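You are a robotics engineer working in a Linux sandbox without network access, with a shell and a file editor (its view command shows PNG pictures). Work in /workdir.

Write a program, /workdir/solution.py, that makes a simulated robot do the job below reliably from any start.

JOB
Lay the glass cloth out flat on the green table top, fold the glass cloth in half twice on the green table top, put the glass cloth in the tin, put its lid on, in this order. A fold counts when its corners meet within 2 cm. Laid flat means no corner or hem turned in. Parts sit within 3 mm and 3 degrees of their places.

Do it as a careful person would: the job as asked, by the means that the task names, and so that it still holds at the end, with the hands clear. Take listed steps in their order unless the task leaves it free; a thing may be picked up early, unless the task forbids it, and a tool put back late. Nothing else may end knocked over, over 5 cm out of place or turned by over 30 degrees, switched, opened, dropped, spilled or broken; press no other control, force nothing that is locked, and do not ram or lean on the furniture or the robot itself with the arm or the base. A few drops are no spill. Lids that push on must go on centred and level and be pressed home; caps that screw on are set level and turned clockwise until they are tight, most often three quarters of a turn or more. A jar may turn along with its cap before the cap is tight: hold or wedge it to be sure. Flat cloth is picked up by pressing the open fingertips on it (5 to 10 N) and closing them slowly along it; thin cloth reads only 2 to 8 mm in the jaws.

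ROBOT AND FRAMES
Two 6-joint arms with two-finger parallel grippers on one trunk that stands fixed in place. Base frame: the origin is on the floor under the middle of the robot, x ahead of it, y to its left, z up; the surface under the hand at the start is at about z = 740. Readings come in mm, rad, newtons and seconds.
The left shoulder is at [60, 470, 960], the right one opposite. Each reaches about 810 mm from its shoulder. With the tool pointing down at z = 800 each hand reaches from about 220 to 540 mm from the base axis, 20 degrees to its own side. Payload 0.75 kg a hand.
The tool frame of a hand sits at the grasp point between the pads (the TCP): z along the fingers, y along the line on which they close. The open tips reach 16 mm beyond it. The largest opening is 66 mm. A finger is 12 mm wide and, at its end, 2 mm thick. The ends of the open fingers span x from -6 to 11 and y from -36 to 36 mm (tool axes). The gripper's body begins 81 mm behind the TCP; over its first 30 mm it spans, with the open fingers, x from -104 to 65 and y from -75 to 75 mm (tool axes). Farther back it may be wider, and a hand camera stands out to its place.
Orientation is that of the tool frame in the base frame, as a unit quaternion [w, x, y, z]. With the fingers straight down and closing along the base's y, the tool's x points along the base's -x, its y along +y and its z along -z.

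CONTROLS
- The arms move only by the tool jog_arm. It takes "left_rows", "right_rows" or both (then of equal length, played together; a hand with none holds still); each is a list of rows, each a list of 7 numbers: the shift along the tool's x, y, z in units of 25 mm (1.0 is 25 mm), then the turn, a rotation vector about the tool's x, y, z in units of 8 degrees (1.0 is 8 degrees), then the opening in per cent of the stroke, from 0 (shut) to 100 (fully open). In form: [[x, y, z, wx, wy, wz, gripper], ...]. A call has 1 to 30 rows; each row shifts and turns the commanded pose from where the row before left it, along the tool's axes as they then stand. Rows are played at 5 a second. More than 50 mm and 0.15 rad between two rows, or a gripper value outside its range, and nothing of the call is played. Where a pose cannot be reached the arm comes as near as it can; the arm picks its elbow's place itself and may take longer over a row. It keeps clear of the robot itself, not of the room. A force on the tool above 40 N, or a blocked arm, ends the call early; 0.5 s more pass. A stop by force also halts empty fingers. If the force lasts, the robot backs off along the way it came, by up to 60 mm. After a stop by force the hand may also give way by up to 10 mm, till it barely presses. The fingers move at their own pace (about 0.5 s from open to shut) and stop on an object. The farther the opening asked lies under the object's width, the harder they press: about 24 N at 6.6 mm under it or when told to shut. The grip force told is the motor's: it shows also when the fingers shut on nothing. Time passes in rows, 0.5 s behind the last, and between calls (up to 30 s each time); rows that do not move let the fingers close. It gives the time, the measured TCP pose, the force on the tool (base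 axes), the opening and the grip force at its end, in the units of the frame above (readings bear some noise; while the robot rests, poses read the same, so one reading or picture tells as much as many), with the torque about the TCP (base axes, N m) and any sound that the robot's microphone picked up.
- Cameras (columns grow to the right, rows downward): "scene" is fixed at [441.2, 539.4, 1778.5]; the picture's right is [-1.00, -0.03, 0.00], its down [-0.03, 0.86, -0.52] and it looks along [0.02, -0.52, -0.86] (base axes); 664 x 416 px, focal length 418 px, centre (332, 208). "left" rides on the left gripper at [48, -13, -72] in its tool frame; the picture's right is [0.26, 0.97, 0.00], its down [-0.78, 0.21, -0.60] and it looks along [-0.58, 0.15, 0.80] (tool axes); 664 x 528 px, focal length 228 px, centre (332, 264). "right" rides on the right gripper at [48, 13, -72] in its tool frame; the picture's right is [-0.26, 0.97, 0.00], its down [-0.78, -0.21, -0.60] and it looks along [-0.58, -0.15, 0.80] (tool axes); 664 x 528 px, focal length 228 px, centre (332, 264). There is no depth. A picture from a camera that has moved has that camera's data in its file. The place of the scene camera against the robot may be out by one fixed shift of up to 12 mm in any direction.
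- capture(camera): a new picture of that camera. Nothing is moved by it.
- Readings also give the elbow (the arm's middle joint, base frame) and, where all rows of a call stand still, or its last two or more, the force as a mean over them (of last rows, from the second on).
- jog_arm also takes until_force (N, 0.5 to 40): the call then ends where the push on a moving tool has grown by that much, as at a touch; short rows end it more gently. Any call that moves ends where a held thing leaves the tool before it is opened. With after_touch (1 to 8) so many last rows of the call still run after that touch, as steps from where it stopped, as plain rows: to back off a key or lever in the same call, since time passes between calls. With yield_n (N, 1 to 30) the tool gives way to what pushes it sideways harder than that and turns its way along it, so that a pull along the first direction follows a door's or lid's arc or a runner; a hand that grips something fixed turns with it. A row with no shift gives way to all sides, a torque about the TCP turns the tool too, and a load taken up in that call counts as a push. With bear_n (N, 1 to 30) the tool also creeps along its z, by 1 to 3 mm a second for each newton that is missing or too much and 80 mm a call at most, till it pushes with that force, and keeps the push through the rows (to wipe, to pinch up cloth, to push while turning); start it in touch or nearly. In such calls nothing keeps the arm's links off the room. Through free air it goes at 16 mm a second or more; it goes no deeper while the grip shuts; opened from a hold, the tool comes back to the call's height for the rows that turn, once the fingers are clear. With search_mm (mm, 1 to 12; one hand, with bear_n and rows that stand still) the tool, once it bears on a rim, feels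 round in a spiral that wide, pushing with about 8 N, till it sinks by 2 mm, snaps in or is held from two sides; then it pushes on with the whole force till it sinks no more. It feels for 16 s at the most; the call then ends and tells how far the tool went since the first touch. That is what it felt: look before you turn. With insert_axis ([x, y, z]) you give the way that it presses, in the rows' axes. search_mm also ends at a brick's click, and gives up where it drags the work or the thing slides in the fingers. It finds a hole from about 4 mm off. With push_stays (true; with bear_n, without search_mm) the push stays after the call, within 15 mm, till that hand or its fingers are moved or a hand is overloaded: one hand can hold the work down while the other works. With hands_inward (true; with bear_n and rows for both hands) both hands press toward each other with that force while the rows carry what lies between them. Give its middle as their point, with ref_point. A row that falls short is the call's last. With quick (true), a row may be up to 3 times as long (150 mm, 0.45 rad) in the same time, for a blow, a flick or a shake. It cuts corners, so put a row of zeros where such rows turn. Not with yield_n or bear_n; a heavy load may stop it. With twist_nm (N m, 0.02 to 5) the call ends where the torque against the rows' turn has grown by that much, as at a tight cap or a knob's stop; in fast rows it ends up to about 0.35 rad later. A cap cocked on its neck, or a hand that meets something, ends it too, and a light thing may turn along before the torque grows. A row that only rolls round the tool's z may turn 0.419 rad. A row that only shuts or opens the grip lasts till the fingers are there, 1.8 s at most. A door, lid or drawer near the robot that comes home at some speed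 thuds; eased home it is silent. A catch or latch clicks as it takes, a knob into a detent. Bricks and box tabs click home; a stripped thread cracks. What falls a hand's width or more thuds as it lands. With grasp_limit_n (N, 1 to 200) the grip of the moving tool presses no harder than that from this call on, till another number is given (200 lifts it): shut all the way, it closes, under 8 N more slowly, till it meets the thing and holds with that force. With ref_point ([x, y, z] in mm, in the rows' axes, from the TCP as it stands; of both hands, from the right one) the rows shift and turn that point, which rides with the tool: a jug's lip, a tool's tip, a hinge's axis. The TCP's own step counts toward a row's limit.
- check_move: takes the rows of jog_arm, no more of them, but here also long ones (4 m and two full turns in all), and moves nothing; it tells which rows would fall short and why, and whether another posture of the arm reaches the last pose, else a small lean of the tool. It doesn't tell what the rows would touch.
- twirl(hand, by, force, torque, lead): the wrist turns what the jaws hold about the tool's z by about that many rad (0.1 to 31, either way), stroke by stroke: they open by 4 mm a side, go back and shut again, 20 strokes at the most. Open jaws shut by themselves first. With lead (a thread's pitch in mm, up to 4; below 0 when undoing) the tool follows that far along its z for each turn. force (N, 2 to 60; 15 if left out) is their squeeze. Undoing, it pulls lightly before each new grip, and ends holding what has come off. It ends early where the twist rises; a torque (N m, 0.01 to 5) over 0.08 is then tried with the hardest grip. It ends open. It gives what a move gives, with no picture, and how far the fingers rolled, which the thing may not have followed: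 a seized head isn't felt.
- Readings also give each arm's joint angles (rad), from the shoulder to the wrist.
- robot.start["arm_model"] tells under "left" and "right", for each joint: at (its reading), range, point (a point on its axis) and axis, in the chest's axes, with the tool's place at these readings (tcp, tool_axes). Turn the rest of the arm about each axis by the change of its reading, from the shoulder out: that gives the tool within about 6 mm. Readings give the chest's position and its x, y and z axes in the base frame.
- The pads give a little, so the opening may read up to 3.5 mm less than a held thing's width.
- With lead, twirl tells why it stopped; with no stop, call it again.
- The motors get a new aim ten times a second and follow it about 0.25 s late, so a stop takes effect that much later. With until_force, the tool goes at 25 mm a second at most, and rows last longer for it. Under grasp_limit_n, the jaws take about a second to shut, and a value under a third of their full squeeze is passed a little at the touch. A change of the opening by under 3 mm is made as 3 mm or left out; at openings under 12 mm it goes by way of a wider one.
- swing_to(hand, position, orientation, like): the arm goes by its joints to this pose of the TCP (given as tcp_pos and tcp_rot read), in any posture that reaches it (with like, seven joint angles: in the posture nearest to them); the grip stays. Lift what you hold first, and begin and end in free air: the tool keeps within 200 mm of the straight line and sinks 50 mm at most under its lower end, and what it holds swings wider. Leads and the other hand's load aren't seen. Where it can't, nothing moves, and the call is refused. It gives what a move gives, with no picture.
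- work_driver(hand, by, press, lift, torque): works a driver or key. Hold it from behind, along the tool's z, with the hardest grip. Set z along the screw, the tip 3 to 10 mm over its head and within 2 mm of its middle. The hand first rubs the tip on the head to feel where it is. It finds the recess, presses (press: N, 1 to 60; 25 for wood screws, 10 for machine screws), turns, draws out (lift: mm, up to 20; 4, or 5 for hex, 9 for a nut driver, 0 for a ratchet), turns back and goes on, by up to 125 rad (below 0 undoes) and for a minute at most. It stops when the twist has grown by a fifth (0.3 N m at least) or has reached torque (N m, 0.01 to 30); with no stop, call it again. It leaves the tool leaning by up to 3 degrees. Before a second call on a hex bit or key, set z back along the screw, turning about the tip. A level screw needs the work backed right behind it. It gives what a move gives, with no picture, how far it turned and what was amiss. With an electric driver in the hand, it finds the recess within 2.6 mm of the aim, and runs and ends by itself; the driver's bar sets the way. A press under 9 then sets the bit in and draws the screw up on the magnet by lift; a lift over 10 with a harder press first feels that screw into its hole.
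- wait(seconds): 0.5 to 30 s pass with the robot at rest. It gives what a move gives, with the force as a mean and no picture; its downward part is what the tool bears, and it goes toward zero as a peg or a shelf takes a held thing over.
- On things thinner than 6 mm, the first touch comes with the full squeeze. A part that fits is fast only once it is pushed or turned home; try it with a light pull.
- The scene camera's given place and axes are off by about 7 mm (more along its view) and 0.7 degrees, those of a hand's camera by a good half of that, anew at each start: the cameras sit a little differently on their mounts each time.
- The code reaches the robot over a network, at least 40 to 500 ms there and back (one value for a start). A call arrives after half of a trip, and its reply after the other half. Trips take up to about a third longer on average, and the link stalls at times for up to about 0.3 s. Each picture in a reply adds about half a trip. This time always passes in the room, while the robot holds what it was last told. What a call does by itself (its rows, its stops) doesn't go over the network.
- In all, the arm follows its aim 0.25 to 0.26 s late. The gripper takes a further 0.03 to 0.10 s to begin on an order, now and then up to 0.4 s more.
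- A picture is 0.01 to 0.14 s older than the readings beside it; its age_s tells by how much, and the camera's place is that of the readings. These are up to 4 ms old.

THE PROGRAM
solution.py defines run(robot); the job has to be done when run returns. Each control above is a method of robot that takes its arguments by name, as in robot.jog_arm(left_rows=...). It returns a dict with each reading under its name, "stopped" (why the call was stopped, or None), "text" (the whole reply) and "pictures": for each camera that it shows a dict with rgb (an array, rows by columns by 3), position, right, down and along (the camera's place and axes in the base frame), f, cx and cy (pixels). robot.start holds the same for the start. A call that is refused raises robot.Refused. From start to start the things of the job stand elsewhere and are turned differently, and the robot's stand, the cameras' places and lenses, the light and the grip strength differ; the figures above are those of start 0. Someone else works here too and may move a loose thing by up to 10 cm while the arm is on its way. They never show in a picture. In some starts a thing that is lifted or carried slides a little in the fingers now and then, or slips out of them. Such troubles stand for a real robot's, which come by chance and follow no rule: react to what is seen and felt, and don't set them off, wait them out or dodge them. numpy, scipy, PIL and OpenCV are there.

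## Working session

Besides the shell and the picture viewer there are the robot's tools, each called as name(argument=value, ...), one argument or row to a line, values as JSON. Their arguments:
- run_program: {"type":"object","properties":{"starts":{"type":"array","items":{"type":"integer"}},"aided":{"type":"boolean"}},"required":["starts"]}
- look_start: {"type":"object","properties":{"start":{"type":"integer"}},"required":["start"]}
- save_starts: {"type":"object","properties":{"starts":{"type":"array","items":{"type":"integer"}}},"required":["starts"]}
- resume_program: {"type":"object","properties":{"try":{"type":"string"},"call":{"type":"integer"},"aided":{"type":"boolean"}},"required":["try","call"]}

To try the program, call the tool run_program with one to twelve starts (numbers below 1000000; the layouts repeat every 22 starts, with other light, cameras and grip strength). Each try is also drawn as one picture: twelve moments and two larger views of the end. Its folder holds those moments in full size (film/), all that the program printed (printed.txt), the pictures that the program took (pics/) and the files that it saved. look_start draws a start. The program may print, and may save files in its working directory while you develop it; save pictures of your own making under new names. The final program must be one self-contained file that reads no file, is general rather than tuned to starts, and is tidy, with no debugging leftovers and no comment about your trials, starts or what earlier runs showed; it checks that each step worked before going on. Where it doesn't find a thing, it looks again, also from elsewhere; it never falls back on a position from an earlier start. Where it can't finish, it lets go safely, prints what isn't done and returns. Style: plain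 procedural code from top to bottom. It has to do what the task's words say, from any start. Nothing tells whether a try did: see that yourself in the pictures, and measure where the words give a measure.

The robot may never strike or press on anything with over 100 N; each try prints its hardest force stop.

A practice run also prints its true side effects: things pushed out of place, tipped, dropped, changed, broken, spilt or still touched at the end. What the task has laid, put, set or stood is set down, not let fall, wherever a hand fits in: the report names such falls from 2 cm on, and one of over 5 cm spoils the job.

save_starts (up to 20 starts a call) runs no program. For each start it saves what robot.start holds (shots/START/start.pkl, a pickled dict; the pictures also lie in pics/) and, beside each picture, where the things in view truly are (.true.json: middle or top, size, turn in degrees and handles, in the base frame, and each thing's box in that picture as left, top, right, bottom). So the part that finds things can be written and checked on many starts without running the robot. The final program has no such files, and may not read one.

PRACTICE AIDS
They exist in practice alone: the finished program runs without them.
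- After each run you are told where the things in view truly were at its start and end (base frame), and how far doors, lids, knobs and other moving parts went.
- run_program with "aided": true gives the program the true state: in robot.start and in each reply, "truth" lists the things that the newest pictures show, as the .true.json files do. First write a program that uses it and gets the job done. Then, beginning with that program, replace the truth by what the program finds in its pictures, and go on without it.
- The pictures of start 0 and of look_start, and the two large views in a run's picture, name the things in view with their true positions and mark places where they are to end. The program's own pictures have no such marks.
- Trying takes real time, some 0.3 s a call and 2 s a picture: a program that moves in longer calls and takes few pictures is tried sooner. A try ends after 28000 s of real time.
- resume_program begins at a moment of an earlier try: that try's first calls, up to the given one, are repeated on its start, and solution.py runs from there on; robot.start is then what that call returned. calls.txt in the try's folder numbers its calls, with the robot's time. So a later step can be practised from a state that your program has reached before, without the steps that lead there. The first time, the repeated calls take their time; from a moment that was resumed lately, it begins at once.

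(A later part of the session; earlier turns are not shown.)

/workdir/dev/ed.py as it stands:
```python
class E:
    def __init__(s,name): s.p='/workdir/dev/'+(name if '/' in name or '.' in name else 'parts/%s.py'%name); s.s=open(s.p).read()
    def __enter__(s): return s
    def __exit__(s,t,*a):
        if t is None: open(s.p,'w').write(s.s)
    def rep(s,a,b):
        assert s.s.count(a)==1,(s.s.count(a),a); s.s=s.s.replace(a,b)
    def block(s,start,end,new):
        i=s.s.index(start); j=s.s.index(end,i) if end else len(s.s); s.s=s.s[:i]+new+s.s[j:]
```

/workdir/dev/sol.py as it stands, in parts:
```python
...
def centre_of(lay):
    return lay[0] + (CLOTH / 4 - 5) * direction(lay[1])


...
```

```bash
cd /workdir; cat dev/parts/p4.py; cat dev/x20.py; cat dev/dbg.py; cat dev/build.sh
```

```text
# ---------------------------------------------------------------- the lid

def locate(kind):
    """The rough place of the tin or lid: from the scene camera, else from the hands."""
    found = find(snap("scene"), kind)
    if not found:
        park(HANDS)
        found = find(snap("scene"), kind)
    for hand in HANDS:
        for y in (350, 150, -50):
            if not found:
                park([OTHER[hand]])
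                travel({hand: viewpoint(hand, np.array([450.0, SIDE[hand] * y, TABLE]), 480)})
                found = find(snap(hand), kind)
    if not found:
        raise Unfinished("the %s is nowhere to be seen" % kind)
    return found[0]


def sight(kind, place, cameras):
    """Measure a thing with several cameras at once and calibrate them against it.

    Returns its place, or None if the first camera does not see it.
    """
    views = []
    for camera in cameras:
        shot = snap(camera)
        found = find(shot, kind, place)
        if found:
            views.append((shot, found[1]))
            place = found[0] if camera == cameras[0] else place
        elif camera == cameras[0]:
            return None
    state["sightings"].append({"kind": kind, "place": place, "views": views})
    calibrate()
    true_thing("tin" if kind == "tin" else "tin lid")  #D
    return state["sightings"][-1]["place"]


def measure_lid(hand, place):
    """Look at the lid from above with one hand and from the side with the other."""
    for _ in range(3):
        target = at(place, LID_PLATE)
        travel({hand: viewpoint(hand, target, 400),
                OTHER[hand]: viewpoint(OTHER[hand], target, 560, low=39)})
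        seen = sight("lid", place, (hand, OTHER[hand], "scene"))
        if seen is not None:
            return seen
        place = locate("lid")
    raise Unfinished("the lid cannot be measured")


def measure_tin(place):
    for _ in range(3):
        travel({"right": viewpoint("right", at(place, TIN_RIM), 380)})
        seen = sight("tin", place, ("right",))
        if seen is not None and np.linalg.norm(seen[:2] - place[:2]) < 45:
            state["tin"] = seen
            return
        place = locate("tin") if seen is None else seen
    raise Unfinished("the tin cannot be measured")


def holds_knob(hand):
    return abs(grip_width(hand) - KNOB_WIDTH) < 4.5


def knob_axes(hand, place):
    """The tool axes with which a hand takes the knob of a lid at that place."""
    heading = azimuth(hand, place)
    tilt = least_tilt(hand, at(place, KNOB_TOP), heading, margin=12)
    if tilt is None:
        raise Unfinished("the lid is out of reach")
    return tool_axes(heading, tilt)


def find_knob(shot, near, lift):
    """Where the knob stands, a hole in the blue of a lid raised by lift, or None."""
    blobs, nesting = cv2.findContours(shot["blue"].astype(np.uint8), cv2.RETR_CCOMP, cv2.CHAIN_APPROX_NONE)
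    for blob, (*_, parent) in zip(blobs, nesting[0] if blobs else ()):
        rim = on_plane(shot, blob[:, 0] + 0.5, (LID_PLATE + KNOB_TOP) / 2 + lift + 2)
        middle, size, _ = cv2.minAreaRect(rim.astype(np.float32))
        if parent >= 0 and 20 < min(size) < 33 and max(size) < 55 and distance(middle, near[:2]) < 90:
            return np.array(middle)
    return None


def take_knob(hand, place, lift=0.0, goal=None):
    """Grip the lid, which lies lift over the table, by its knob, in the posture for a goal. Returns where it lay."""
    for _ in range(5):
        axes, top = knob_axes(hand, place if goal is None else goal), KNOB_TOP + lift
        travel({hand: (at(place, top + 75), axes, STROKE)})
        shot = snap(hand)
        found, knob = find(shot, "lid", place, lift), find_knob(shot, place, lift)
        true_thing("tin lid"); note("knob at", knob)  #D
        if not found and knob is None:
            place = locate("lid")
            continue
        seen = found[0] if found else place
        if knob is not None and distance(knob, seen[:2]) > 8:
            seen = np.r_[knob, seen[2]]
        place, moved = seen, distance(seen[:2], place[:2])
        if moved > 25:
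            continue
        tip = at(place, top - 7) + 8 * axes[:, 2]
        come_down(hand, tip, axes, tolerance=2.5)
        set_grip([hand], 0)
        if holds_knob(hand):
            return place
        set_grip([hand], STROKE)
        move({hand: (tip + 90 * UP, axes, STROKE)})
    raise Unfinished("the lid's knob cannot be gripped")


def lid_carried_to(hand, place, goals):
    """The hand's pose that puts the gripped lid on the first goal (x, y, yaw) within reach."""
    tip, axes = pose_of(hand)
    axes = aim_of(hand)[1]
    for goal in goals:
        turns = wrapped(goal[2] - place[2], 90) + np.array([0, -90, 90])
        wanted = azimuth(hand, goal) - bearing(-axes[:, 0])
        for turn in sorted(turns, key=lambda t: abs(wrapped(t - wanted))):
            end = at(goal, 0) + about_z(turn) @ (tip - at(place, 0)), about_z(turn) @ axes
            if within_reach(hand, *end) and within_reach(hand, end[0] + 30 * UP, end[1]):
                return end
    raise Unfinished("there is no place for the lid within reach")


def shift_lid(hand, place, goals):
    """Move the lid over the table to one of the goals, low enough not to fall."""
    for _ in range(4):
        place = take_knob(hand, place)
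        tip, axes = lid_carried_to(hand, place, goals)
        follow({hand: [(aim_of(hand)[0] + 28 * UP, None, None), (tip + 24 * UP, axes, None)]}, speed=150)
        carried = holds_knob(hand)
        if carried:
            move({hand: (tip - 7 * UP, axes, None)}, speed=60)
        set_grip([hand], STROKE)
        move({hand: (tip + 95 * UP, axes, STROKE)})
        found = find(snap(hand), "lid", at(tip, goals[0][2]))
        true_thing("tin lid")  #D
        place = found[0] if found else locate("lid")
        if np.linalg.norm(place[:2] - tip[:2]) < 25 and abs(wrapped(place[2] - goals[0][2], 90)) < 12:
            return place
    raise Unfinished("the lid cannot be moved")


def beside_tin():
    """The y at which the free part of the table begins."""
    return solid("tin", state["tin"])[:, 1].max()


def make_room():
    """Find the things, choose where the cloth is to lie and put the lid aside."""
    park(HANDS)
    lid, tin = locate("lid"), locate("tin")
    lid = measure_lid("left", lid)
    measure_tin(tin)
    state["top"] = find_table(snap("scene"))
    side = state["top"][1, 1] - LID_HALF - 6
    nearest = beside_tin() + CLOTH / 2 + 40
    state["middle"] = max(nearest, min(0.0, side - LID_HALF - CLOTH / 2 - 42))
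    note("top", state["top"], "middle", state["middle"])  #D
    y = min(side, state["middle"] + CLOTH / 2 + LID_HALF + 130)
    if solid("lid", lid)[:, 1].min() < max(state["middle"], 50) + CLOTH / 2 + 60:
        lid = shift_lid("left", lid, [np.array([x, y, 0.0]) for x in (590, 570, 550, 530, 490)])
    state["lid"] = lid
_run,_fold,_sound,_spread=run,fold,pleats_sound,spread
_G={'n':0,'pad':False}
def fold(spots,lay):
    if spots['left']['layers']==1:
        r=_fold(spots,lay); return r
    g=_G['rng']; _G['n']+=1
    ci,oi=[(7,17),(17,12),(28,12),(7,28),(17,17)][g.integers(5)]
    oh=max(HANDS,key=lambda h:spots[h]['place'][0])
    new={oh:dict(spots[oh],inset=float(oi)),OTHER[oh]:dict(spots[OTHER[oh]],inset=float(ci))}
    new={h:new[h] for h in HANDS}
    if plan_pinch(new): spots=new
    TRIAL.update(force=[5,14][g.integers(2)],rows=[5,14][g.integers(2)],limit=[{},{'grasp_limit_n':9.}][int(g.random()<.35)])
    note('TRIAL',_G['n'],'open',oh,'oi',spots[oh]['inset'],'ci',spots[OTHER[oh]]['inset'],'F',TRIAL['force'],'rows',TRIAL['rows'],'lim',bool(TRIAL['limit']),'back',state['put back'])
    try: r=_fold(spots,lay)
    finally:
        if TRIAL['limit']: move({h:(None,None,None) for h in HANDS},grasp_limit_n=200.)
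        TRIAL.update(force=5,rows=5,limit={})
    _G['pad']=r
    return r
def pleats_sound(layers):
    ok=_sound(layers); TRIAL['force']=5
    return ok and not (layers==2 and _G['n']<=_G['forced'])
def pad_variant():
    PINCHES['pad']=[(4,28.,-10.,0.),(4,42.,-10.,0.),(4,22.,-8.,0.)][_G['rng'].integers(3)]; note('PADVAR',PINCHES['pad'])
def spread(view,luck):
    if _G['pad']:
        _G['pad']=False; c=view['area']<.36*CLOTH**2 and rectangle(view,0)
        if c:
            pad_variant(); park(['left'])
            if take({'right':spine_spot(c)}):
                pairs('PADTAKEN'); snap('right')
                move({'right':(aim_of('right')[0]+[0,0,50],None,None)},speed=80,rest=3); pairs('PADUP'); note('grips',grip_width('right'))
                move({'right':(aim_of('right')[0]+[-15,0,-50],None,None)},speed=80); let_go(['right'])
            pad_variant(); return view['centre']
    return _spread(view,luck)
def run(robot):
    s=start_no(); _D['limit']=600
    k=[0,1,2,3,4,5,7,9,10,13,16,18].index(s)
    _G.update(rng=np.random.default_rng(100+s),forced=2*(k%2)); note('SETUP',_G['forced'])
    _b=begin
    def b(r): _b(r); pad_variant()
    globals()['begin']=b
    _run(robot)

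# ---- debugging only
import pickle as _pk, time as _tm, os as _os
_D={'caps':[],'t0':_tm.time(),'truth':{},'log':None}
def _fmt(x):
    if isinstance(x,np.ndarray): return '['+' '.join(_fmt(v) for v in x)+']'
    if isinstance(x,(float,np.floating)): return '%.1f'%x if abs(x)>=3 else '%.2f'%x
    if isinstance(x,(list,tuple)): return '('+' '.join(_fmt(v) for v in x)+')'
    if isinstance(x,dict): return ' '.join('%s=%s'%(k,_fmt(v)) for k,v in x.items())
    return str(x)
def note(*a):
    if _D['log'] is None: _D['log']=open(_os.environ.get('DLOG','log.txt'),'a')
    _D['log'].write('%5.1f '%state.get('readings',{}).get('time',0)+' '.join(_fmt(x) for x in a)+'\n'); _D['log'].flush()
def posture(R):
    h,r,t=Rotation.from_matrix(R@np.diag([-1.,1,-1])).as_euler('ZXY',degrees=True); return 'hd %.0f tl %.0f ro %.0f'%(h,-t,r)
def trace(hands):
    r=state['readings']; _D['calls']=_D.get('calls',0)+1
    for h in hands:
        p,R=pose_of(h); a=aim_of(h)[0]
        note('  .',h[0],p,'lag',p-a,posture(R),'F',np.array(r[h+'_force']),'g',r[h+'_grip_width'],'w%.0f'%(_tm.time()-_D['t0']))
def record(camera,reply):
    for t in reply.get('truth') or []:
        if 'centre' in t: _D['truth'][t['name']]=t
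    _D['caps'].append(dict(cam=camera,truth=reply.get('truth'),read={k:v for k,v in state['readings'].items() if k not in('pictures','text','truth','arm_model')},pic={k:v for k,v in reply['pictures'][camera].items() if k!='rgb'},
       cal=dict(offsets={k:v.copy() for k,v in state['offsets'].items()},mount=dict(state['mount']),tin=state.get('tin'),top=state.get('top'))))
    _pk.dump(_D['caps'],open('caps.pkl','wb'))
def true_cloth(tag,fresh=False):
    if fresh: record('scene',state['robot'].capture(camera='scene'))
    c=_D['truth'].get('glass cloth')
    if c: note('TRUE',tag,'open',c['lies_open'],'top',c['top_z'],np.array(c['own_corners']).astype(int).tolist())
    return c and np.array(c['own_corners'])
def true_thing(name):
    t=_D['truth'].get(name)
    if t: note('TRUE',name,t['centre'],t['yaw'],'tilt',t['tilt'])
def draw(tag,view,marks=(),lines=()):
    im=view['rgb'].copy(); im[~view['known']]//=2
    def px(p): return tuple(int(round(v)) for v in ((np.array(p[:2])-view['origin'])/view['cell']))
    if view.get('outline') is not None:
        for p in view['outline']: 
            u=px(p)
            if 0<=u[1]<im.shape[0] and 0<=u[0]<im.shape[1]: im[u[1],u[0]]=(255,255,0)
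    for m in marks: cv2.circle(im,px(m),3,(255,0,255),1)
    for a,b in lines: cv2.line(im,px(a),px(b),(0,0,255),1)
    c=_D['truth'].get('glass cloth')
    im=cv2.resize(im,(330,330),interpolation=cv2.INTER_AREA if im.shape[0]>330 else cv2.INTER_LINEAR); k=330/view['rgb'].shape[0]
    im=np.ascontiguousarray(im.transpose(1,0,2)[::-1,::-1])
    if c:
        for i,p in enumerate(c['own_corners']):
            u=px(p); u=(int(330-u[1]*k),int(330-u[0]*k)); cv2.drawMarker(im,u,(0,0,0),cv2.MARKER_CROSS,7); cv2.putText(im,str(i),(u[0]+3,u[1]-3),0,.4,(0,0,0))
    _D['n']=_D.get('n',0)+1
    cv2.imwrite('%s%03d_%s.png'%(_os.environ.get('DPRE','d'),_D['n'],tag),im[...,::-1])
def dump_state(tag):
    d={k:v for k,v in state.items() if k not in('robot','sightings','readings','pressed')}
    d['sightings']=[dict(s,views=[({k:v for k,v in sh.items() if k not in('rgb','smooth','green','blue','white','red')},e) for sh,e in s['views']]) for s in state['sightings']]
    _pk.dump(d,open('state_%s.pkl'%tag,'wb')); note('STATE',tag)
def start_no():
    return int(_os.getcwd().split('start')[-1].split('_')[0])
def resume(robot,path):
    state.clear(); state.update(_pk.load(open(path,'rb'))); state.update(robot=robot,readings=robot.start,adrift=set(HANDS)); state['pinched']={}
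    if not state.get('sightings'): state['sightings']=[]; globals()['calibrate']=lambda:None
    state['aim']={h:read_pose(h) for h in HANDS}
    state['opening']={h:(0. if grip_width(h)<14 else min(100.,grip_width(h)/.65)) for h in HANDS}
def variant(name):
    for k in range(999):
        try: _os.makedirs('/workdir/cnt/%s_%d'%(name,k)); note('VARIANT',k); return k
        except FileExistsError: pass
def closeup(tag,hand,place,half=70):
    draw(tag,table_view([snap(hand)],np.array(place[:2],float),half,0.5))
def pairs(tag):
    c=true_cloth(tag,True); d=sorted(round(float(np.linalg.norm(c[i]-c[j]))) for i in range(4) for j in range(i))
    note('PAIRS',tag,d[:2] if d[2]>100 and d[1]<100 else d)
_D['limit']=1e9
def out_of_time():
    if state['readings']['time']>_D['limit']: raise Unfinished('debug time limit')
#!/bin/bash
# build.sh [final|extra.py]
cd /workdir
if [ "$1" = final ]; then cat dev/parts/p*.py | grep -v '#D$' > solution.py
else cat dev/parts/p*.py dev/dbg.py $1 > solution.py; fi
cp solution.py dev/sol.py; python3 -c "import ast;ast.parse(open('solution.py').read())"
```

```bash
cd /workdir; cat dev/t9.py; cat dev/fake.py | head -80; dev/build.sh dev/x20.py
```

```text
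import sys,os,time; sys.path.insert(0,'/workdir/dev')
import fake, sol as S, numpy as np
from fake import *
op,ol,oc=S.pinch,S.let_go,S.carry
V=os.environ.get('V')
def pin(spots,axes):
    f.held=4.5; op(spots,axes); f.report('pinch')
def lg(h,*a,**k):
    f.report('end'); ol(h,*a,**k)
def ca(st,sp,**k):
    p,c=S.plan_carry(st,**k); r=oc(st,sp,**k)
    if V:
        for w in zip(*p.values()): print('      ',' | '.join(show(*x[:2]) for x in w))
    if c/len(st)>110 or f.bad or f.mingap<15: f.report('c %.0f'%(c/len(st)))
    return r
S.pinch,S.let_go,S.carry=pin,lg,ca; S.measure_tin=lambda *a:None; S.pairs=S.draw=S.dump_state=S.true_thing=S.closeup=lambda *a:None
S.note=lambda *a:print(*a) if a[0] in('lay','smooth') else None
S.to_middle_line=lambda *a:np.zeros(2); S.table_view=lambda *a:None; S.redness=lambda *a:np.zeros(3)
def R(c,a,l,w):
    v=rect(-l/2,l/2,-w/2,w/2); v['outline']=v['outline']@S.about_z(a)[:2,:2].T+c; v['centre']=np.array(c); return v
def prep(y0):
    global f
    f=setup(y0); S.state.update(failed=[],hung=0,pulls=0,done=0,lays=0,misses=0); S.state["put back"]=0; S.state['pinched']={}; print('==',y0)
    S.find=lambda s,k,n=None,l=0:(n,); S.state['top'][0,0]=210
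    S.state['lid']=np.array([590.,y0+370,0]); return f
if __name__=='__main__':
  for y0 in [int(a) for a in sys.argv[1:]] or (-135,-85,-35,65,165):
    prep(y0); a,b=S.plan_folds(); S.SOUND_PLEAT[1]=(0,9)
    S.fold(S.middle_spots(None,S.rectangle(R([427,S.state['middle']],0,350,350),0),"sheet"),a); S.park(S.HANDS)
    st=S.rectangle(R(S.centre_of(a),a[1],175,350),a[1]-np.sign(a[1])*90)
    for ok in (0,1):
        S.SOUND_PLEAT[2]=(0,9*ok)
        print(S.fold(S.middle_spots(None,st,"strip"),b)); f.report('done'); S.park(S.HANDS)
import sys; sys.path.insert(0,'/workdir/dev')
from off import *
from scipy.spatial.transform import Rotation as Rot
class Fake:
    Refused=RuntimeError
    def __init__(s,verbose=True):
        s.pose={h:(P.parking(h)[0]-P.parking(h)[1]@P.TIP,P.parking(h)[1]) for h in P.HANDS}; s.g={h:66. for h in P.HANDS}; s.t=0; s.mingap=999; s.bad=0; s.held=2.5
    def read(s):
        r={'time':s.t,'stopped':None,'text':''}
        for h,(p,R) in s.pose.items():
            x,y,z,w=Rot.from_matrix(R).as_quat(); tip=p+R@P.TIP
            r.update({h+'_tcp_pos':list(p),h+'_tcp_rot':[w,x,y,z],h+'_grip_width':s.g[h],h+'_joint angles':[0]*7,h+'_force':[0,0,max(0,742-tip[2])*1.5]})
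        return r
    def jog_arm(s,**k):
        n=max(len(v) for a,v in k.items() if a.endswith('_rows')); assert n<=30
        for i in range(n):
            for h in P.HANDS:
                if h+'_rows' in k:
                    r=np.array(k[h+'_rows'][i]); p,R=s.pose[h]
                    assert np.linalg.norm(r[:3])<=2 and np.linalg.norm(r[3:6])*8<=8.59
                    s.pose[h]=(p+R@r[:3]*25,R@Rot.from_rotvec(np.radians(r[3:6]*8)).as_matrix()); s.g[h]=max(s.held,r[6]*.66)
                    p,R=s.pose[h]
                    if not P.within_reach(h,p+R@P.TIP,R,-8) or not P.clear_of_things(p+R@P.TIP+[3,0,8],R): s.bad+=1; s.where=(h,p+R@P.TIP,P.within_reach(h,p+R@P.TIP,R,-8))
            s.mingap=min(s.mingap,P.gap_between(*[P.arm_balls(h,p+R@P.TIP,R) for h,(p,R) in s.pose.items()]))
        s.t+=n*.2+.7
        return s.read()
    def swing_to(s,**k): return s.read()
    def report(s,tag):
        print('%-8s t %.0f gap %.0f bad %d'%(tag,s.t,s.mingap,s.bad),s.where if s.bad else '',' | '.join(show(*P.aim_of(h)) for h in P.HANDS)); s.mingap=999; s.bad=0
def show(p,R): return '(%.0f %.0f %.0f) '%tuple(p)+P.posture(R)
CONF={-35:0,65:46,-135:-88,-85:-42,165:146}
def setup(y0):
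    reset(); f=Fake(); S=P.state
    S.update(robot=f,readings=f.read(),tin=np.array([410.,y0-345,0]),middle=CONF[y0],lid=np.array([450,min(y0+378,CONF[y0]+377),0.]),top=np.array([[220.,y0-490],[920,y0+490]]))
    S['aim']={h:P.read_pose(h) for h in P.HANDS}; S['opening']={h:100. for h in P.HANDS}
    P.PRESS_PICS=False; P.held_closeups=lambda *a:None; P.snap=lambda *a:None; P.edge_below=lambda h,c:c; P.true_cloth=lambda *a:None; P.spot_below=lambda h,c:c
    return f
def corner(x,y,inw,i=0): return dict(place=np.array([x,y],float),inward=inw,angles=np.array([95,92,90.]),index=i)
def rect(x0,x1,y0,y1):
    o=np.vstack([np.linspace(a,b,int(np.linalg.norm(np.subtract(a,b))),endpoint=False) for a,b in(((x0,y0),(x1,y0)),((x1,y0),(x1,y1)),((x1,y1),(x0,y1)),((x0,y1),(x0,y0)))])
    return dict(outline=o,seen=np.ones(len(o),bool),centre=o.mean(0),area=(x1-x0)*(y1-y0))
```

```bash
cd /tmp; V=1 python3 /workdir/dev/t9.py -35 2>&1 | tail -40
```

```text
== -35
pinch    t 13 gap 48 bad 0  (427 163 754) hd -90 tl -0 ro 0 | (427 -163 754) hd 90 tl -0 ro 0
       (427 163 780) hd -90 tl -0 ro 0 | (427 -163 780) hd 90 tl -0 ro 0
       (427 163 860) hd -90 tl -0 ro 0 | (427 -163 860) hd 90 tl -0 ro 0
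       (427 163 946) hd -90 tl -0 ro 0 | (427 -163 946) hd 90 tl -0 ro 0
       (496 196 946) hd -90 tl 0 ro 35 | (496 -130 946) hd 90 tl 0 ro -35
       (566 231 946) hd -90 tl 0 ro 35 | (566 -95 946) hd 90 tl 0 ro -35
       (635 264 946) hd -90 tl 0 ro 35 | (635 -62 946) hd 90 tl 10 ro -45
       (627 264 916) hd -90 tl 0 ro 35 | (630 -62 916) hd 90 tl 5 ro -45
       (519 257 896) hd -83 tl 0 ro 35 | (556 -66 896) hd 97 tl -0 ro -35
       (413 239 872) hd -77 tl 0 ro 35 | (485 -79 872) hd 103 tl -0 ro -35
       (324 215 790) hd -72 tl -0 ro 35 | (425 -95 790) hd 108 tl -0 ro -35
       (284 201 760) hd -70 tl -30 ro 35 | (398 -105 760) hd 110 tl -0 ro -35
       (266 194 752) hd -58 tl -29 ro 24 | (386 -109 752) hd 112 tl -5 ro -35
       (259 191 751) hd -57 tl -29 ro 24 | (381 -111 751) hd 112 tl -5 ro -35
end      t 26 gap 22 bad 0  (259 191 751) hd -57 tl -29 ro 24 | (381 -111 751) hd 112 tl -5 ro -35
Traceback (most recent call last):
  File "/workdir/dev/t9.py", line 33, in <module>
    print(S.fold(S.middle_spots(None,st,"strip"),b)); f.report('done'); S.park(S.HANDS)
          ~~~~~~^^^^^^^^^^^^^^^^^^^^^^^^^^^^^^^^^^^
  File "/workdir/dev/sol.py", line 1963, in fold
    g=_G['rng']; _G['n']+=1
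      ~~^^^^^^^
KeyError: 'rng'
```

```bash
cd /workdir; dev/build.sh; cd /tmp; V=1 python3 /workdir/dev/t9.py -35 2>&1 | tail -24
```

```text
       (266 194 752) hd -58 tl -29 ro 24 | (386 -109 752) hd 112 tl -5 ro -35
       (259 191 751) hd -57 tl -29 ro 24 | (381 -111 751) hd 112 tl -5 ro -35
end      t 26 gap 22 bad 0  (259 191 751) hd -57 tl -29 ro 24 | (381 -111 751) hd 112 tl -5 ro -35
pinch    t 47 gap 32 bad 0  (462 95 754) hd 22 tl -4 ro 0 | (329 46 754) hd 22 tl 32 ro 0
False
done     t 72 gap 31 bad 0  (361 222 830) hd -68 tl -0 ro 0 | (472 -63 830) hd -68 tl -16 ro 0
pinch    t 91 gap 38 bad 0  (462 95 754) hd 22 tl -4 ro 0 | (329 46 754) hd 22 tl 32 ro 0
       (462 95 780) hd 22 tl -5 ro 0 | (329 46 780) hd 22 tl 35 ro 0
       (462 95 860) hd 22 tl -5 ro 0 | (329 46 860) hd 22 tl 35 ro 0
       (462 95 935) hd 22 tl -0 ro 0 | (329 46 935) hd 22 tl 35 ro 0
       (521 111 935) hd 45 tl -6 ro -35 | (418 14 935) hd 45 tl 34 ro -35
       (573 118 935) hd 69 tl -6 ro -35 | (518 -12 935) hd 69 tl 34 ro -35
       (620 116 935) hd 92 tl -6 ro -35 | (620 -26 935) hd 92 tl 34 ro -35
       (614 116 905) hd 92 tl -6 ro -35 | (614 -26 905) hd 92 tl 34 ro -35
       (530 116 884) hd 92 tl -16 ro -35 | (530 -26 884) hd 92 tl 34 ro -35
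       (446 116 861) hd 92 tl -21 ro -25 | (446 -26 861) hd 92 tl 24 ro -35
       (374 116 790) hd 92 tl -31 ro -15 | (374 -26 790) hd 92 tl 19 ro -35
       (341 116 760) hd 92 tl -26 ro -5 | (341 -26 760) hd 92 tl 14 ro -35
       (326 116 752) hd 92 tl -26 ro -5 | (326 -26 752) hd 92 tl 14 ro -35
       (320 116 751) hd 92 tl -26 ro -5 | (320 -26 751) hd 92 tl 14 ro -35
c 44     t 104 gap 38 bad 1 ('left', array([392. , 115.5, 807.7]), np.False_) (320 116 751) hd 92 tl -26 ro -5 | (320 -26 751) hd 92 tl 14 ro -35
end      t 104 gap 999 bad 0  (320 116 751) hd 92 tl -26 ro -5 | (320 -26 751) hd 92 tl 14 ro -35
True
done     t 107 gap 41 bad 0  (320 156 830) hd 92 tl -26 ro -5 | (320 -66 830) hd 92 tl 14 ro -35
```

```bash
cd /workdir; PYTHONPATH=dev python3 - <<'E'
from ed import E
with E('p6') as e:
    e.rep("max(edge + 130, 45 * np.sign(turn))]), 0.0)","max(edge + 130, 45 * np.sign(turn))]), -turn)")
with E('p9') as e:
    e.rep("centre_of(lay), 2 if strip else 1, 0.0","centre_of(lay), 2 if strip else 1, lay[1]")
E
dev/build.sh; cd /tmp; V=1 python3 /workdir/dev/t9.py -35 2>&1 | tail -19;  python3 /workdir/dev/t9.py
```

```text
False
done     t 72 gap 31 bad 0  (361 222 830) hd -68 tl -0 ro 0 | (472 -63 830) hd -68 tl -16 ro 0
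pinch    t 91 gap 38 bad 0  (462 95 754) hd 22 tl -4 ro 0 | (329 46 754) hd 22 tl 32 ro 0
       (462 95 780) hd 22 tl -5 ro 0 | (329 46 780) hd 22 tl 35 ro 0
       (462 95 860) hd 22 tl -5 ro 0 | (329 46 860) hd 22 tl 35 ro 0
       (462 95 935) hd 22 tl -0 ro 0 | (329 46 935) hd 22 tl 35 ro 0
       (522 91 935) hd 45 tl -6 ro -35 | (419 -6 935) hd 45 tl 34 ro -35
       (576 79 935) hd 69 tl -6 ro -35 | (521 -51 935) hd 69 tl 34 ro -35
       (623 57 935) hd 92 tl -16 ro -35 | (623 -84 935) hd 92 tl 29 ro -35
       (618 57 905) hd 92 tl -16 ro -35 | (617 -84 905) hd 92 tl 29 ro -35
       (538 62 884) hd 86 tl -16 ro -35 | (522 -78 884) hd 86 tl 29 ro -35
       (459 75 861) hd 80 tl -16 ro -35 | (428 -63 861) hd 80 tl 29 ro -35
       (394 93 790) hd 74 tl -16 ro -25 | (350 -41 790) hd 74 tl 29 ro -25
       (365 103 760) hd 71 tl -16 ro -15 | (316 -29 760) hd 72 tl 24 ro -35
       (352 108 752) hd 70 tl -21 ro -15 | (300 -23 752) hd 71 tl 24 ro -25
       (346 110 751) hd 70 tl -21 ro -15 | (294 -20 751) hd 70 tl 29 ro -15
end      t 104 gap 38 bad 0  (346 110 751) hd 70 tl -21 ro -15 | (294 -20 751) hd 70 tl 29 ro -15
True
done     t 108 gap 49 bad 0  (361 147 830) hd 70 tl -21 ro -15 | (279 -57 830) hd 70 tl 29 ro -15
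== -135
pinch    t 14 gap 47 bad 0  (427 75 754) hd -90 tl -0 ro 0 | (427 -251 754) hd 90 tl -0 ro 0
end      t 27 gap 22 bad 0  (381 111 751) hd -112 tl -5 ro 35 | (259 -191 751) hd 57 tl -29 ro -24
pinch    t 48 gap 29 bad 0  (329 -46 754) hd -22 tl 32 ro 0 | (462 -95 754) hd -22 tl -4 ro -0
False
done     t 72 gap 31 bad 0  (472 63 830) hd 68 tl -16 ro 0 | (361 -222 830) hd 68 tl -0 ro 0
pinch    t 92 gap 29 bad 0  (329 -46 754) hd -22 tl 32 ro 0 | (462 -95 754) hd -22 tl -4 ro -0
end      t 105 gap 38 bad 0  (294 20 751) hd -70 tl 29 ro 15 | (346 -110 751) hd -70 tl -21 ro 15
True
done     t 108 gap 49 bad 0  (279 57 830) hd -70 tl 29 ro 15 | (361 -147 830) hd -70 tl -21 ro 15
== -85
pinch    t 14 gap 48 bad 0  (427 121 754) hd -90 tl -0 ro 0 | (427 -205 754) hd 90 tl -0 ro 0
end      t 26 gap 22 bad 0  (381 111 751) hd -112 tl -5 ro 35 | (259 -191 751) hd 57 tl -29 ro -24
pinch    t 47 gap 29 bad 0  (329 -46 754) hd -22 tl 32 ro 0 | (462 -95 754) hd -22 tl -4 ro -0
False
done     t 72 gap 31 bad 0  (472 63 830) hd 68 tl -16 ro 0 | (361 -222 830) hd 68 tl -0 ro 0
pinch    t 91 gap 29 bad 0  (329 -46 754) hd -22 tl 32 ro 0 | (462 -95 754) hd -22 tl -4 ro -0
end      t 104 gap 38 bad 0  (294 20 751) hd -70 tl 29 ro 15 | (346 -110 751) hd -70 tl -21 ro 15
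True
done     t 108 gap 49 bad 0  (279 57 830) hd -70 tl 29 ro 15 | (361 -147 830) hd -70 tl -21 ro 15
== -35
pinch    t 13 gap 48 bad 0  (427 163 754) hd -90 tl -0 ro 0 | (427 -163 754) hd 90 tl -0 ro 0
end      t 26 gap 22 bad 0  (259 191 751) hd -57 tl -29 ro 24 | (381 -111 751) hd 112 tl -5 ro -35
pinch    t 47 gap 32 bad 0  (462 95 754) hd 22 tl -4 ro 0 | (329 46 754) hd 22 tl 32 ro 0
False
done     t 72 gap 31 bad 0  (361 222 830) hd -68 tl -0 ro 0 | (472 -63 830) hd -68 tl -16 ro 0
pinch    t 91 gap 38 bad 0  (462 95 754) hd 22 tl -4 ro 0 | (329 46 754) hd 22 tl 32 ro 0
end      t 104 gap 38 bad 0  (346 110 751) hd 70 tl -21 ro -15 | (294 -20 751) hd 70 tl 29 ro -15
True
done     t 108 gap 49 bad 0  (361 147 830) hd 70 tl -21 ro -15 | (279 -57 830) hd 70 tl 29 ro -15
== 65
pinch    t 14 gap 48 bad 0  (427 209 754) hd -90 tl -0 ro 0 | (427 -117 754) hd 90 tl -0 ro 0
end      t 27 gap 28 bad 0  (259 191 751) hd -57 tl -29 ro 24 | (381 -111 751) hd 112 tl -5 ro -35
pinch    t 48 gap 32 bad 0  (462 95 754) hd 22 tl -4 ro 0 | (329 46 754) hd 22 tl 32 ro 0
False
done     t 72 gap 31 bad 0  (361 222 830) hd -68 tl -0 ro 0 | (472 -63 830) hd -68 tl -16 ro 0
pinch    t 92 gap 38 bad 0  (462 95 754) hd 22 tl -4 ro 0 | (329 46 754) hd 22 tl 32 ro 0
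end      t 105 gap 38 bad 0  (346 110 751) hd 70 tl -21 ro -15 | (294 -20 751) hd 70 tl 29 ro -15
True
done     t 108 gap 49 bad 0  (361 147 830) hd 70 tl -21 ro -15 | (279 -57 830) hd 70 tl 29 ro -15
== 165
pinch    t 14 gap 68 bad 0  (427 309 754) hd -90 tl -0 ro 0 | (427 -17 754) hd 90 tl 8 ro 0
end      t 27 gap 44 bad 0  (259 259 751) hd -57 tl -29 ro 24 | (381 -43 751) hd 112 tl 5 ro -5
pinch    t 48 gap 38 bad 0  (462 163 754) hd 22 tl -4 ro 0 | (329 114 754) hd 22 tl 32 ro -0
False
done     t 73 gap 35 bad 13 ('right', array([471.5,   3.2, 739.8]), np.True_) (361 289 830) hd -68 tl -0 ro 0 | (471 3 830) hd 72 tl 24 ro 0
pinch    t 90 gap 38 bad 0  (462 163 754) hd 22 tl -4 ro 0 | (329 114 754) hd 22 tl 32 ro -0
c 40     t 104 gap 38 bad 2 ('left', array([410.5, 106.1, 807.6]), np.False_) (346 128 751) hd 70 tl -16 ro -15 | (294 -3 751) hd 70 tl 29 ro -15
end      t 104 gap 999 bad 0  (346 128 751) hd 70 tl -16 ro -15 | (294 -3 751) hd 70 tl 29 ro -15
True
done     t 107 gap 42 bad 0  (361 165 830) hd 70 tl -16 ro -15 | (279 -40 830) hd 70 tl 29 ro -15
```

```bash
cd /workdir; dev/build.sh dev/x20.py
```

```text
(no output)
```

run_program(
  starts=[0,1,2,3,4,5,7,9,10,13,16,18],
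  aided=true,
)

```text
start 0: the program ran to its end; ended at 614 s after 442 calls; force stops 0; side effects: none; picture: runs/041_start0/film.png
truly, at the start (base frame, mm): glass cloth middle [490.0, -174.0, 761.0], its own corners [[417.0, -138.0, 741.0], [398.0, -264.0, 741.0], [547.0, -149.0, 771.0], [539.0, -61.0, 741.0]], 24% lying open; green table top top [570.0, -135.0, 740.0], turned 90.0 degrees; tin top [410.0, -480.0, 744.0], turned -90.0 degrees; tin lid middle [502.0, 192.0, 757.0], turned 142.0 degrees; tin middle [410.0, -480.0, 765.0], turned -90.0 degrees
truly, at the end (base frame, mm): glass cloth middle [384.0, -96.0, 741.0], its own corners [[240.0, 59.0, 763.0], [276.0, -284.0, 753.0], [572.0, -252.0, 745.0], [532.0, 97.0, 743.0]], 91% lying open; green table top top [570.0, -135.0, 740.0], turned 90.0 degrees; tin top [410.0, -480.0, 744.0], turned -90.0 degrees; tin lid middle [584.0, 243.0, 757.0], turned 180.0 degrees; tube sleeve middle [363.0, 429.0, 775.0], turned -90.0 degrees; tube sleeve middle [411.0, 429.0, 775.0], turned -90.0 degrees; tube sleeve middle [363.0, 475.0, 775.0], turned -90.0 degrees; tube sleeve middle [411.0, 475.0, 775.0], turned -90.0 degrees; blue sample tube middle [459.0, 429.0, 785.0], turned -90.0 degrees; tin middle [410.0, -480.0, 765.0], turned -90.0 degrees; tube sleeve middle [363.0, 521.0, 775.0], turned -90.0 degrees
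Not done: laying the cloth flat, folding it twice, putting it in the tin, putting the lid on (debug time limit).

start 1: the program ran to its end; ended at 647 s after 427 calls; force stops 0; side effects: none; picture: runs/041_start1/film.png
truly, at the start (base frame, mm): glass cloth middle [470.0, -3.0, 761.0], its own corners [[381.0, 41.0, 741.0], [388.0, -84.0, 741.0], [502.0, -14.0, 804.0], [493.0, 113.0, 742.0]], 22% lying open; green table top top [570.0, -35.0, 740.0], turned 90.0 degrees; tin top [410.0, -380.0, 744.0], turned -90.0 degrees; tin lid middle [396.0, 251.0, 757.0], turned 18.0 degrees; tin middle [410.0, -380.0, 765.0], turned -90.0 degrees
truly, at the end (base frame, mm): glass cloth middle [450.0, -15.0, 743.0], its own corners [[615.0, -164.0, 765.0], [300.0, -183.0, 743.0], [277.0, 157.0, 741.0], [623.0, 145.0, 741.0]], 89% lying open; green table top top [570.0, -35.0, 740.0], turned 90.0 degrees; tin top [410.0, -380.0, 744.0], turned -90.0 degrees; tin lid middle [585.0, 335.0, 757.0], turned 0.0 degrees; tin middle [410.0, -380.0, 765.0], turned -90.0 degrees; tube sleeve middle [363.0, 529.0, 775.0], turned -90.0 degrees
Not done: laying the cloth flat, folding it twice, putting it in the tin, putting the lid on (debug time limit).

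start 2: the program ran to its end; ended at 645 s after 374 calls; force stops 0; side effects: none; picture: runs/041_start2/film.png
truly, at the start (base frame, mm): glass cloth middle [484.0, 13.0, 756.0], its own corners [[417.0, 82.0, 752.0], [364.0, -34.0, 741.0], [557.0, -22.0, 741.0], [584.0, 106.0, 742.0]], 30% lying open; green table top top [570.0, -35.0, 740.0], turned 90.0 degrees; tin top [410.0, -380.0, 744.0], turned -90.0 degrees; tin lid middle [443.0, 275.0, 757.0], turned 82.0 degrees; tin middle [410.0, -380.0, 765.0], turned -90.0 degrees
truly, at the end (base frame, mm): glass cloth middle [382.0, 74.0, 742.0], its own corners [[521.0, -61.0, 750.0], [510.0, -50.0, 759.0], [387.0, 268.0, 743.0], [378.0, 234.0, 741.0]], 50% lying open; green table top top [570.0, -35.0, 740.0], turned 90.0 degrees; tin top [410.0, -380.0, 744.0], turned -90.0 degrees; tin lid middle [587.0, 355.0, 757.0], turned 88.0 degrees; tin middle [410.0, -380.0, 765.0], turned -90.0 degrees; tube sleeve middle [363.0, 529.0, 775.0], turned -90.0 degrees
Not done: folding it twice, putting it in the tin, putting the lid on (debug time limit).

start 3: the program ran to its end; ended at 629 s after 442 calls; force stops 0; side effects: none; picture: runs/041_start3/film.png
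truly, at the start (base frame, mm): glass cloth middle [469.0, -72.0, 761.0], its own corners [[389.0, -28.0, 741.0], [388.0, -174.0, 741.0], [515.0, -68.0, 741.0], [428.0, 49.0, 741.0]], 25% lying open; green table top top [570.0, -35.0, 740.0], turned 90.0 degrees; tin top [410.0, -380.0, 744.0], turned -90.0 degrees; tin lid middle [428.0, 221.0, 757.0], turned 176.0 degrees; tin middle [410.0, -380.0, 765.0], turned -90.0 degrees
truly, at the end (base frame, mm): glass cloth middle [430.0, 1.0, 741.0], its own corners [[612.0, -172.0, 747.0], [256.0, -180.0, 742.0], [250.0, 175.0, 744.0], [597.0, 172.0, 746.0]], 99% lying open; green table top top [570.0, -35.0, 740.0], turned 90.0 degrees; tin top [410.0, -380.0, 744.0], turned -90.0 degrees; tin lid middle [588.0, 338.0, 757.0], turned -180.0 degrees; tin middle [410.0, -380.0, 765.0], turned -90.0 degrees; tube sleeve middle [363.0, 529.0, 775.0], turned -90.0 degrees; tube sleeve middle [411.0, 529.0, 775.0], turned -90.0 degrees
Not done: laying the cloth flat, folding it twice, putting it in the tin, putting the lid on (debug time limit).

start 4: the program ran to its end; ended at 660 s after 336 calls; force stops 0; side effects: none; picture: runs/041_start4/film.png
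truly, at the start (base frame, mm): glass cloth middle [493.0, -51.0, 758.0], its own corners [[419.0, 7.0, 741.0], [373.0, -97.0, 741.0], [569.0, -58.0, 741.0], [543.0, 69.0, 741.0]], 28% lying open; green table top top [570.0, -35.0, 740.0], turned 90.0 degrees; tin top [410.0, -380.0, 744.0], turned -90.0 degrees; tin lid middle [438.0, 262.0, 757.0], turned -104.0 degrees; tin middle [410.0, -380.0, 765.0], turned -90.0 degrees
truly, at the end (base frame, mm): glass cloth middle [355.0, 83.0, 742.0], its own corners [[350.0, 277.0, 743.0], [504.0, -29.0, 743.0], [505.0, -37.0, 745.0], [351.0, 281.0, 741.0]], 50% lying open; green table top top [570.0, -35.0, 740.0], turned 90.0 degrees; tin top [410.0, -380.0, 744.0], turned -90.0 degrees; tin lid middle [588.0, 349.0, 757.0], turned -90.0 degrees; tin middle [410.0, -380.0, 765.0], turned -90.0 degrees; tube sleeve middle [363.0, 529.0, 775.0], turned -90.0 degrees
Not done: folding it twice, putting it in the tin, putting the lid on (debug time limit).

start 5: the program ran to its end; ended at 621 s after 441 calls; force stops 0; side effects: none; picture: runs/041_start5/film.png
truly, at the start (base frame, mm): glass cloth middle [574.0, 64.0, 758.0], its own corners [[491.0, 125.0, 741.0], [473.0, -9.0, 741.0], [636.0, 42.0, 741.0], [656.0, 188.0, 741.0]], 27% lying open; green table top top [570.0, 65.0, 740.0], turned 90.0 degrees; tin top [410.0, -280.0, 744.0], turned -90.0 degrees; tin lid middle [559.0, 361.0, 757.0], turned 133.0 degrees; tin middle [410.0, -280.0, 765.0], turned -90.0 degrees
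truly, at the end (base frame, mm): glass cloth middle [443.0, 37.0, 741.0], its own corners [[614.0, 210.0, 753.0], [621.0, -133.0, 743.0], [269.0, -144.0, 741.0], [281.0, 195.0, 750.0]], 99% lying open; green table top top [570.0, 65.0, 740.0], turned 90.0 degrees; tin top [410.0, -295.0, 744.0], turned -89.0 degrees; tin lid middle [587.0, 443.0, 757.0], turned -180.0 degrees; tin middle [410.0, -295.0, 765.0], turned -89.0 degrees
Not done: laying the cloth flat, folding it twice, putting it in the tin, putting the lid on (debug time limit).

start 7: the program ran to its end; ended at 674 s after 378 calls; force stops 0; side effects: none; picture: runs/041_start7/film.png
truly, at the start (base frame, mm): glass cloth middle [530.0, 42.0, 759.0], its own corners [[440.0, 112.0, 741.0], [407.0, -23.0, 741.0], [622.0, 29.0, 759.0], [642.0, 150.0, 741.0]], 26% lying open; green table top top [570.0, 65.0, 740.0], turned 90.0 degrees; tin top [410.0, -280.0, 744.0], turned -90.0 degrees; tin lid middle [597.0, 414.0, 757.0], turned -2.0 degrees; tin middle [410.0, -280.0, 765.0], turned -90.0 degrees
truly, at the end (base frame, mm): glass cloth middle [470.0, -4.0, 745.0], its own corners [[567.0, 26.0, 743.0], [599.0, 15.0, 741.0], [579.0, 60.0, 745.0], [560.0, 36.0, 741.0]], 30% lying open; green table top top [570.0, 65.0, 740.0], turned 90.0 degrees; tin top [410.0, -280.0, 744.0], turned -90.0 degrees; tin lid middle [597.0, 414.0, 757.0], turned -2.0 degrees; tin middle [410.0, -280.0, 765.0], turned -90.0 degrees
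Not done: laying the cloth flat, folding it twice, putting it in the tin, putting the lid on (debug time limit).

start 9: the program ran to its end; ended at 639 s after 388 calls; force stops 0; side effects: none; picture: runs/041_start9/film.png
truly, at the start (base frame, mm): glass cloth middle [476.0, -150.0, 759.0], its own corners [[386.0, -132.0, 741.0], [399.0, -252.0, 741.0], [546.0, -132.0, 741.0], [444.0, -41.0, 741.0]], 24% lying open; green table top top [570.0, -135.0, 740.0], turned 90.0 degrees; tin top [410.0, -480.0, 744.0], turned -90.0 degrees; tin lid middle [408.0, 161.0, 757.0], turned -57.0 degrees; tin middle [410.0, -480.0, 765.0], turned -90.0 degrees
truly, at the end (base frame, mm): glass cloth middle [278.0, -57.0, 749.0], its own corners [[421.0, -71.0, 756.0], [210.0, -174.0, 749.0], [219.0, -173.0, 741.0], [271.0, 135.0, 747.0]], 39% lying open; green table top top [570.0, -135.0, 740.0], turned 90.0 degrees; tin top [410.0, -480.0, 744.0], turned -90.0 degrees; tin lid middle [614.0, 234.0, 757.0], turned 1.0 degrees; tube sleeve middle [363.0, 429.0, 775.0], turned -90.0 degrees; tube sleeve middle [411.0, 429.0, 775.0], turned -90.0 degrees; tube sleeve middle [363.0, 475.0, 775.0], turned -90.0 degrees; tube sleeve middle [411.0, 475.0, 775.0], turned -90.0 degrees; blue sample tube middle [459.0, 429.0, 785.0], turned -90.0 degrees; tube sleeve middle [363.0, 521.0, 775.0], turned -90.0 degrees; tin middle [410.0, -480.0, 765.0], turned -90.0 degrees; centrifuge tube rack middle [435.0, 475.0, 755.0], turned -90.0 degrees; red sample tube middle [459.0, 475.0, 785.0], turned -90.0 degrees
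Not done: laying the cloth flat, folding it twice, putting it in the tin, putting the lid on (debug time limit).

start 10: the program ran to its end; ended at 664 s after 424 calls; force stops 0; side effects: none; picture: runs/041_start10/film.png
truly, at the start (base frame, mm): glass cloth middle [487.0, -16.0, 762.0], its own corners [[416.0, 32.0, 744.0], [393.0, -82.0, 741.0], [547.0, -28.0, 741.0], [526.0, 94.0, 741.0]], 26% lying open; green table top top [570.0, -35.0, 740.0], turned 90.0 degrees; tin top [410.0, -380.0, 744.0], turned -90.0 degrees; tin lid middle [529.0, 247.0, 757.0], turned -1.0 degrees; tin middle [410.0, -380.0, 765.0], turned -90.0 degrees
truly, at the end (base frame, mm): glass cloth middle [363.0, 99.0, 742.0], its own corners [[381.0, 291.0, 741.0], [490.0, -39.0, 741.0], [496.0, -30.0, 741.0], [376.0, 296.0, 741.0]], 49% lying open; green table top top [570.0, -35.0, 740.0], turned 90.0 degrees; tin top [410.0, -380.0, 744.0], turned -90.0 degrees; tin lid middle [595.0, 339.0, 757.0], turned 1.0 degrees; tin middle [410.0, -380.0, 765.0], turned -90.0 degrees; tube sleeve middle [363.0, 529.0, 775.0], turned -90.0 degrees; tube sleeve middle [411.0, 529.0, 775.0], turned -90.0 degrees
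Not done: folding it twice, putting it in the tin, putting the lid on (debug time limit).

start 13: the program ran to its end; ended at 619 s after 445 calls; force stops 0; side effects: none; picture: runs/041_start13/film.png
truly, at the start (base frame, mm): glass cloth middle [418.0, -74.0, 767.0], its own corners [[351.0, -31.0, 741.0], [344.0, -169.0, 741.0], [473.0, -56.0, 813.0], [391.0, 36.0, 741.0]], 21% lying open; green table top top [570.0, -85.0, 740.0], turned 90.0 degrees; tin top [410.0, -430.0, 744.0], turned -90.0 degrees; tin lid middle [461.0, 222.0, 757.0], turned 17.0 degrees; tin middle [410.0, -430.0, 765.0], turned -90.0 degrees
truly, at the end (base frame, mm): glass cloth middle [347.0, -11.0, 742.0], its own corners [[431.0, 163.0, 741.0], [409.0, -173.0, 741.0], [416.0, -191.0, 754.0], [430.0, 155.0, 748.0]], 50% lying open; green table top top [570.0, -85.0, 740.0], turned 90.0 degrees; tin top [410.0, -430.0, 744.0], turned -90.0 degrees; tin lid middle [585.0, 292.0, 757.0], turned 0.0 degrees; tube sleeve middle [363.0, 479.0, 775.0], turned -90.0 degrees; tin middle [410.0, -430.0, 765.0], turned -90.0 degrees; tube sleeve middle [411.0, 479.0, 775.0], turned -90.0 degrees; tube sleeve middle [363.0, 525.0, 775.0], turned -90.0 degrees; blue sample tube middle [459.0, 479.0, 785.0], turned -90.0 degrees; tube sleeve middle [411.0, 525.0, 775.0], turned -90.0 degrees
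Not done: laying the cloth flat, folding it twice, putting it in the tin, putting the lid on (debug time limit).

start 16: the program ran to its end; ended at 625 s after 331 calls; force stops 0; side effects: none; picture: runs/041_start16/film.png
truly, at the start (base frame, mm): glass cloth middle [533.0, 161.0, 759.0], its own corners [[448.0, 174.0, 742.0], [485.0, 44.0, 741.0], [581.0, 172.0, 741.0], [506.0, 286.0, 741.0]], 25% lying open; green table top top [570.0, 165.0, 740.0], turned 90.0 degrees; tin top [410.0, -180.0, 744.0], turned -90.0 degrees; tin lid middle [415.0, 484.0, 757.0], turned 57.0 degrees; tin middle [410.0, -180.0, 765.0], turned -90.0 degrees
truly, at the end (base frame, mm): glass cloth middle [384.0, 152.0, 743.0], its own corners [[387.0, 339.0, 764.0], [524.0, 30.0, 743.0], [527.0, 22.0, 741.0], [387.0, 344.0, 753.0]], 50% lying open; green table top top [570.0, 165.0, 740.0], turned 90.0 degrees; tin top [406.0, -188.0, 744.0], turned -87.0 degrees; tin lid middle [590.0, 539.0, 757.0], turned 91.0 degrees; tin middle [406.0, -188.0, 765.0], turned -87.0 degrees
Not done: folding it twice, putting it in the tin, putting the lid on (debug time limit).

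start 18: the program ran to its end; ended at 631 s after 457 calls; force stops 0; side effects: none; picture: runs/041_start18/film.png
truly, at the start (base frame, mm): glass cloth middle [486.0, -184.0, 763.0], its own corners [[440.0, -131.0, 741.0], [388.0, -242.0, 741.0], [537.0, -203.0, 795.0], [559.0, -79.0, 741.0]], 20% lying open; green table top top [570.0, -135.0, 740.0], turned 90.0 degrees; tin top [410.0, -480.0, 744.0], turned -90.0 degrees; tin lid middle [549.0, 180.0, 757.0], turned 21.0 degrees; tin middle [410.0, -480.0, 765.0], turned -90.0 degrees; tube sleeve middle [363.0, 429.0, 775.0], turned -90.0 degrees; tube sleeve middle [411.0, 429.0, 775.0], turned -90.0 degrees
truly, at the end (base frame, mm): glass cloth middle [307.0, -15.0, 748.0], its own corners [[274.0, 120.0, 758.0], [497.0, -62.0, 752.0], [246.0, -189.0, 776.0], [238.0, 126.0, 754.0]], 48% lying open; green table top top [570.0, -135.0, 740.0], turned 90.0 degrees; tin top [410.0, -480.0, 744.0], turned -90.0 degrees; tin lid middle [585.0, 237.0, 757.0], turned 1.0 degrees; tube sleeve middle [363.0, 429.0, 775.0], turned -90.0 degrees; tube sleeve middle [411.0, 429.0, 775.0], turned -90.0 degrees; tube sleeve middle [363.0, 475.0, 775.0], turned -90.0 degrees; tube sleeve middle [411.0, 475.0, 775.0], turned -90.0 degrees; blue sample tube middle [459.0, 429.0, 785.0], turned -90.0 degrees; tube sleeve middle [363.0, 521.0, 775.0], turned -90.0 degrees; tin middle [410.0, -480.0, 765.0], turned -90.0 degrees; centrifuge tube rack middle [435.0, 475.0, 755.0], turned -90.0 degrees; red sample tube middle [459.0, 475.0, 785.0], turned -90.0 degrees; tube sleeve middle [411.0, 521.0, 775.0], turned -90.0 degrees
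Not done: laying the cloth flat, folding it twice, putting it in the tin, putting the lid on (debug time limit).
```

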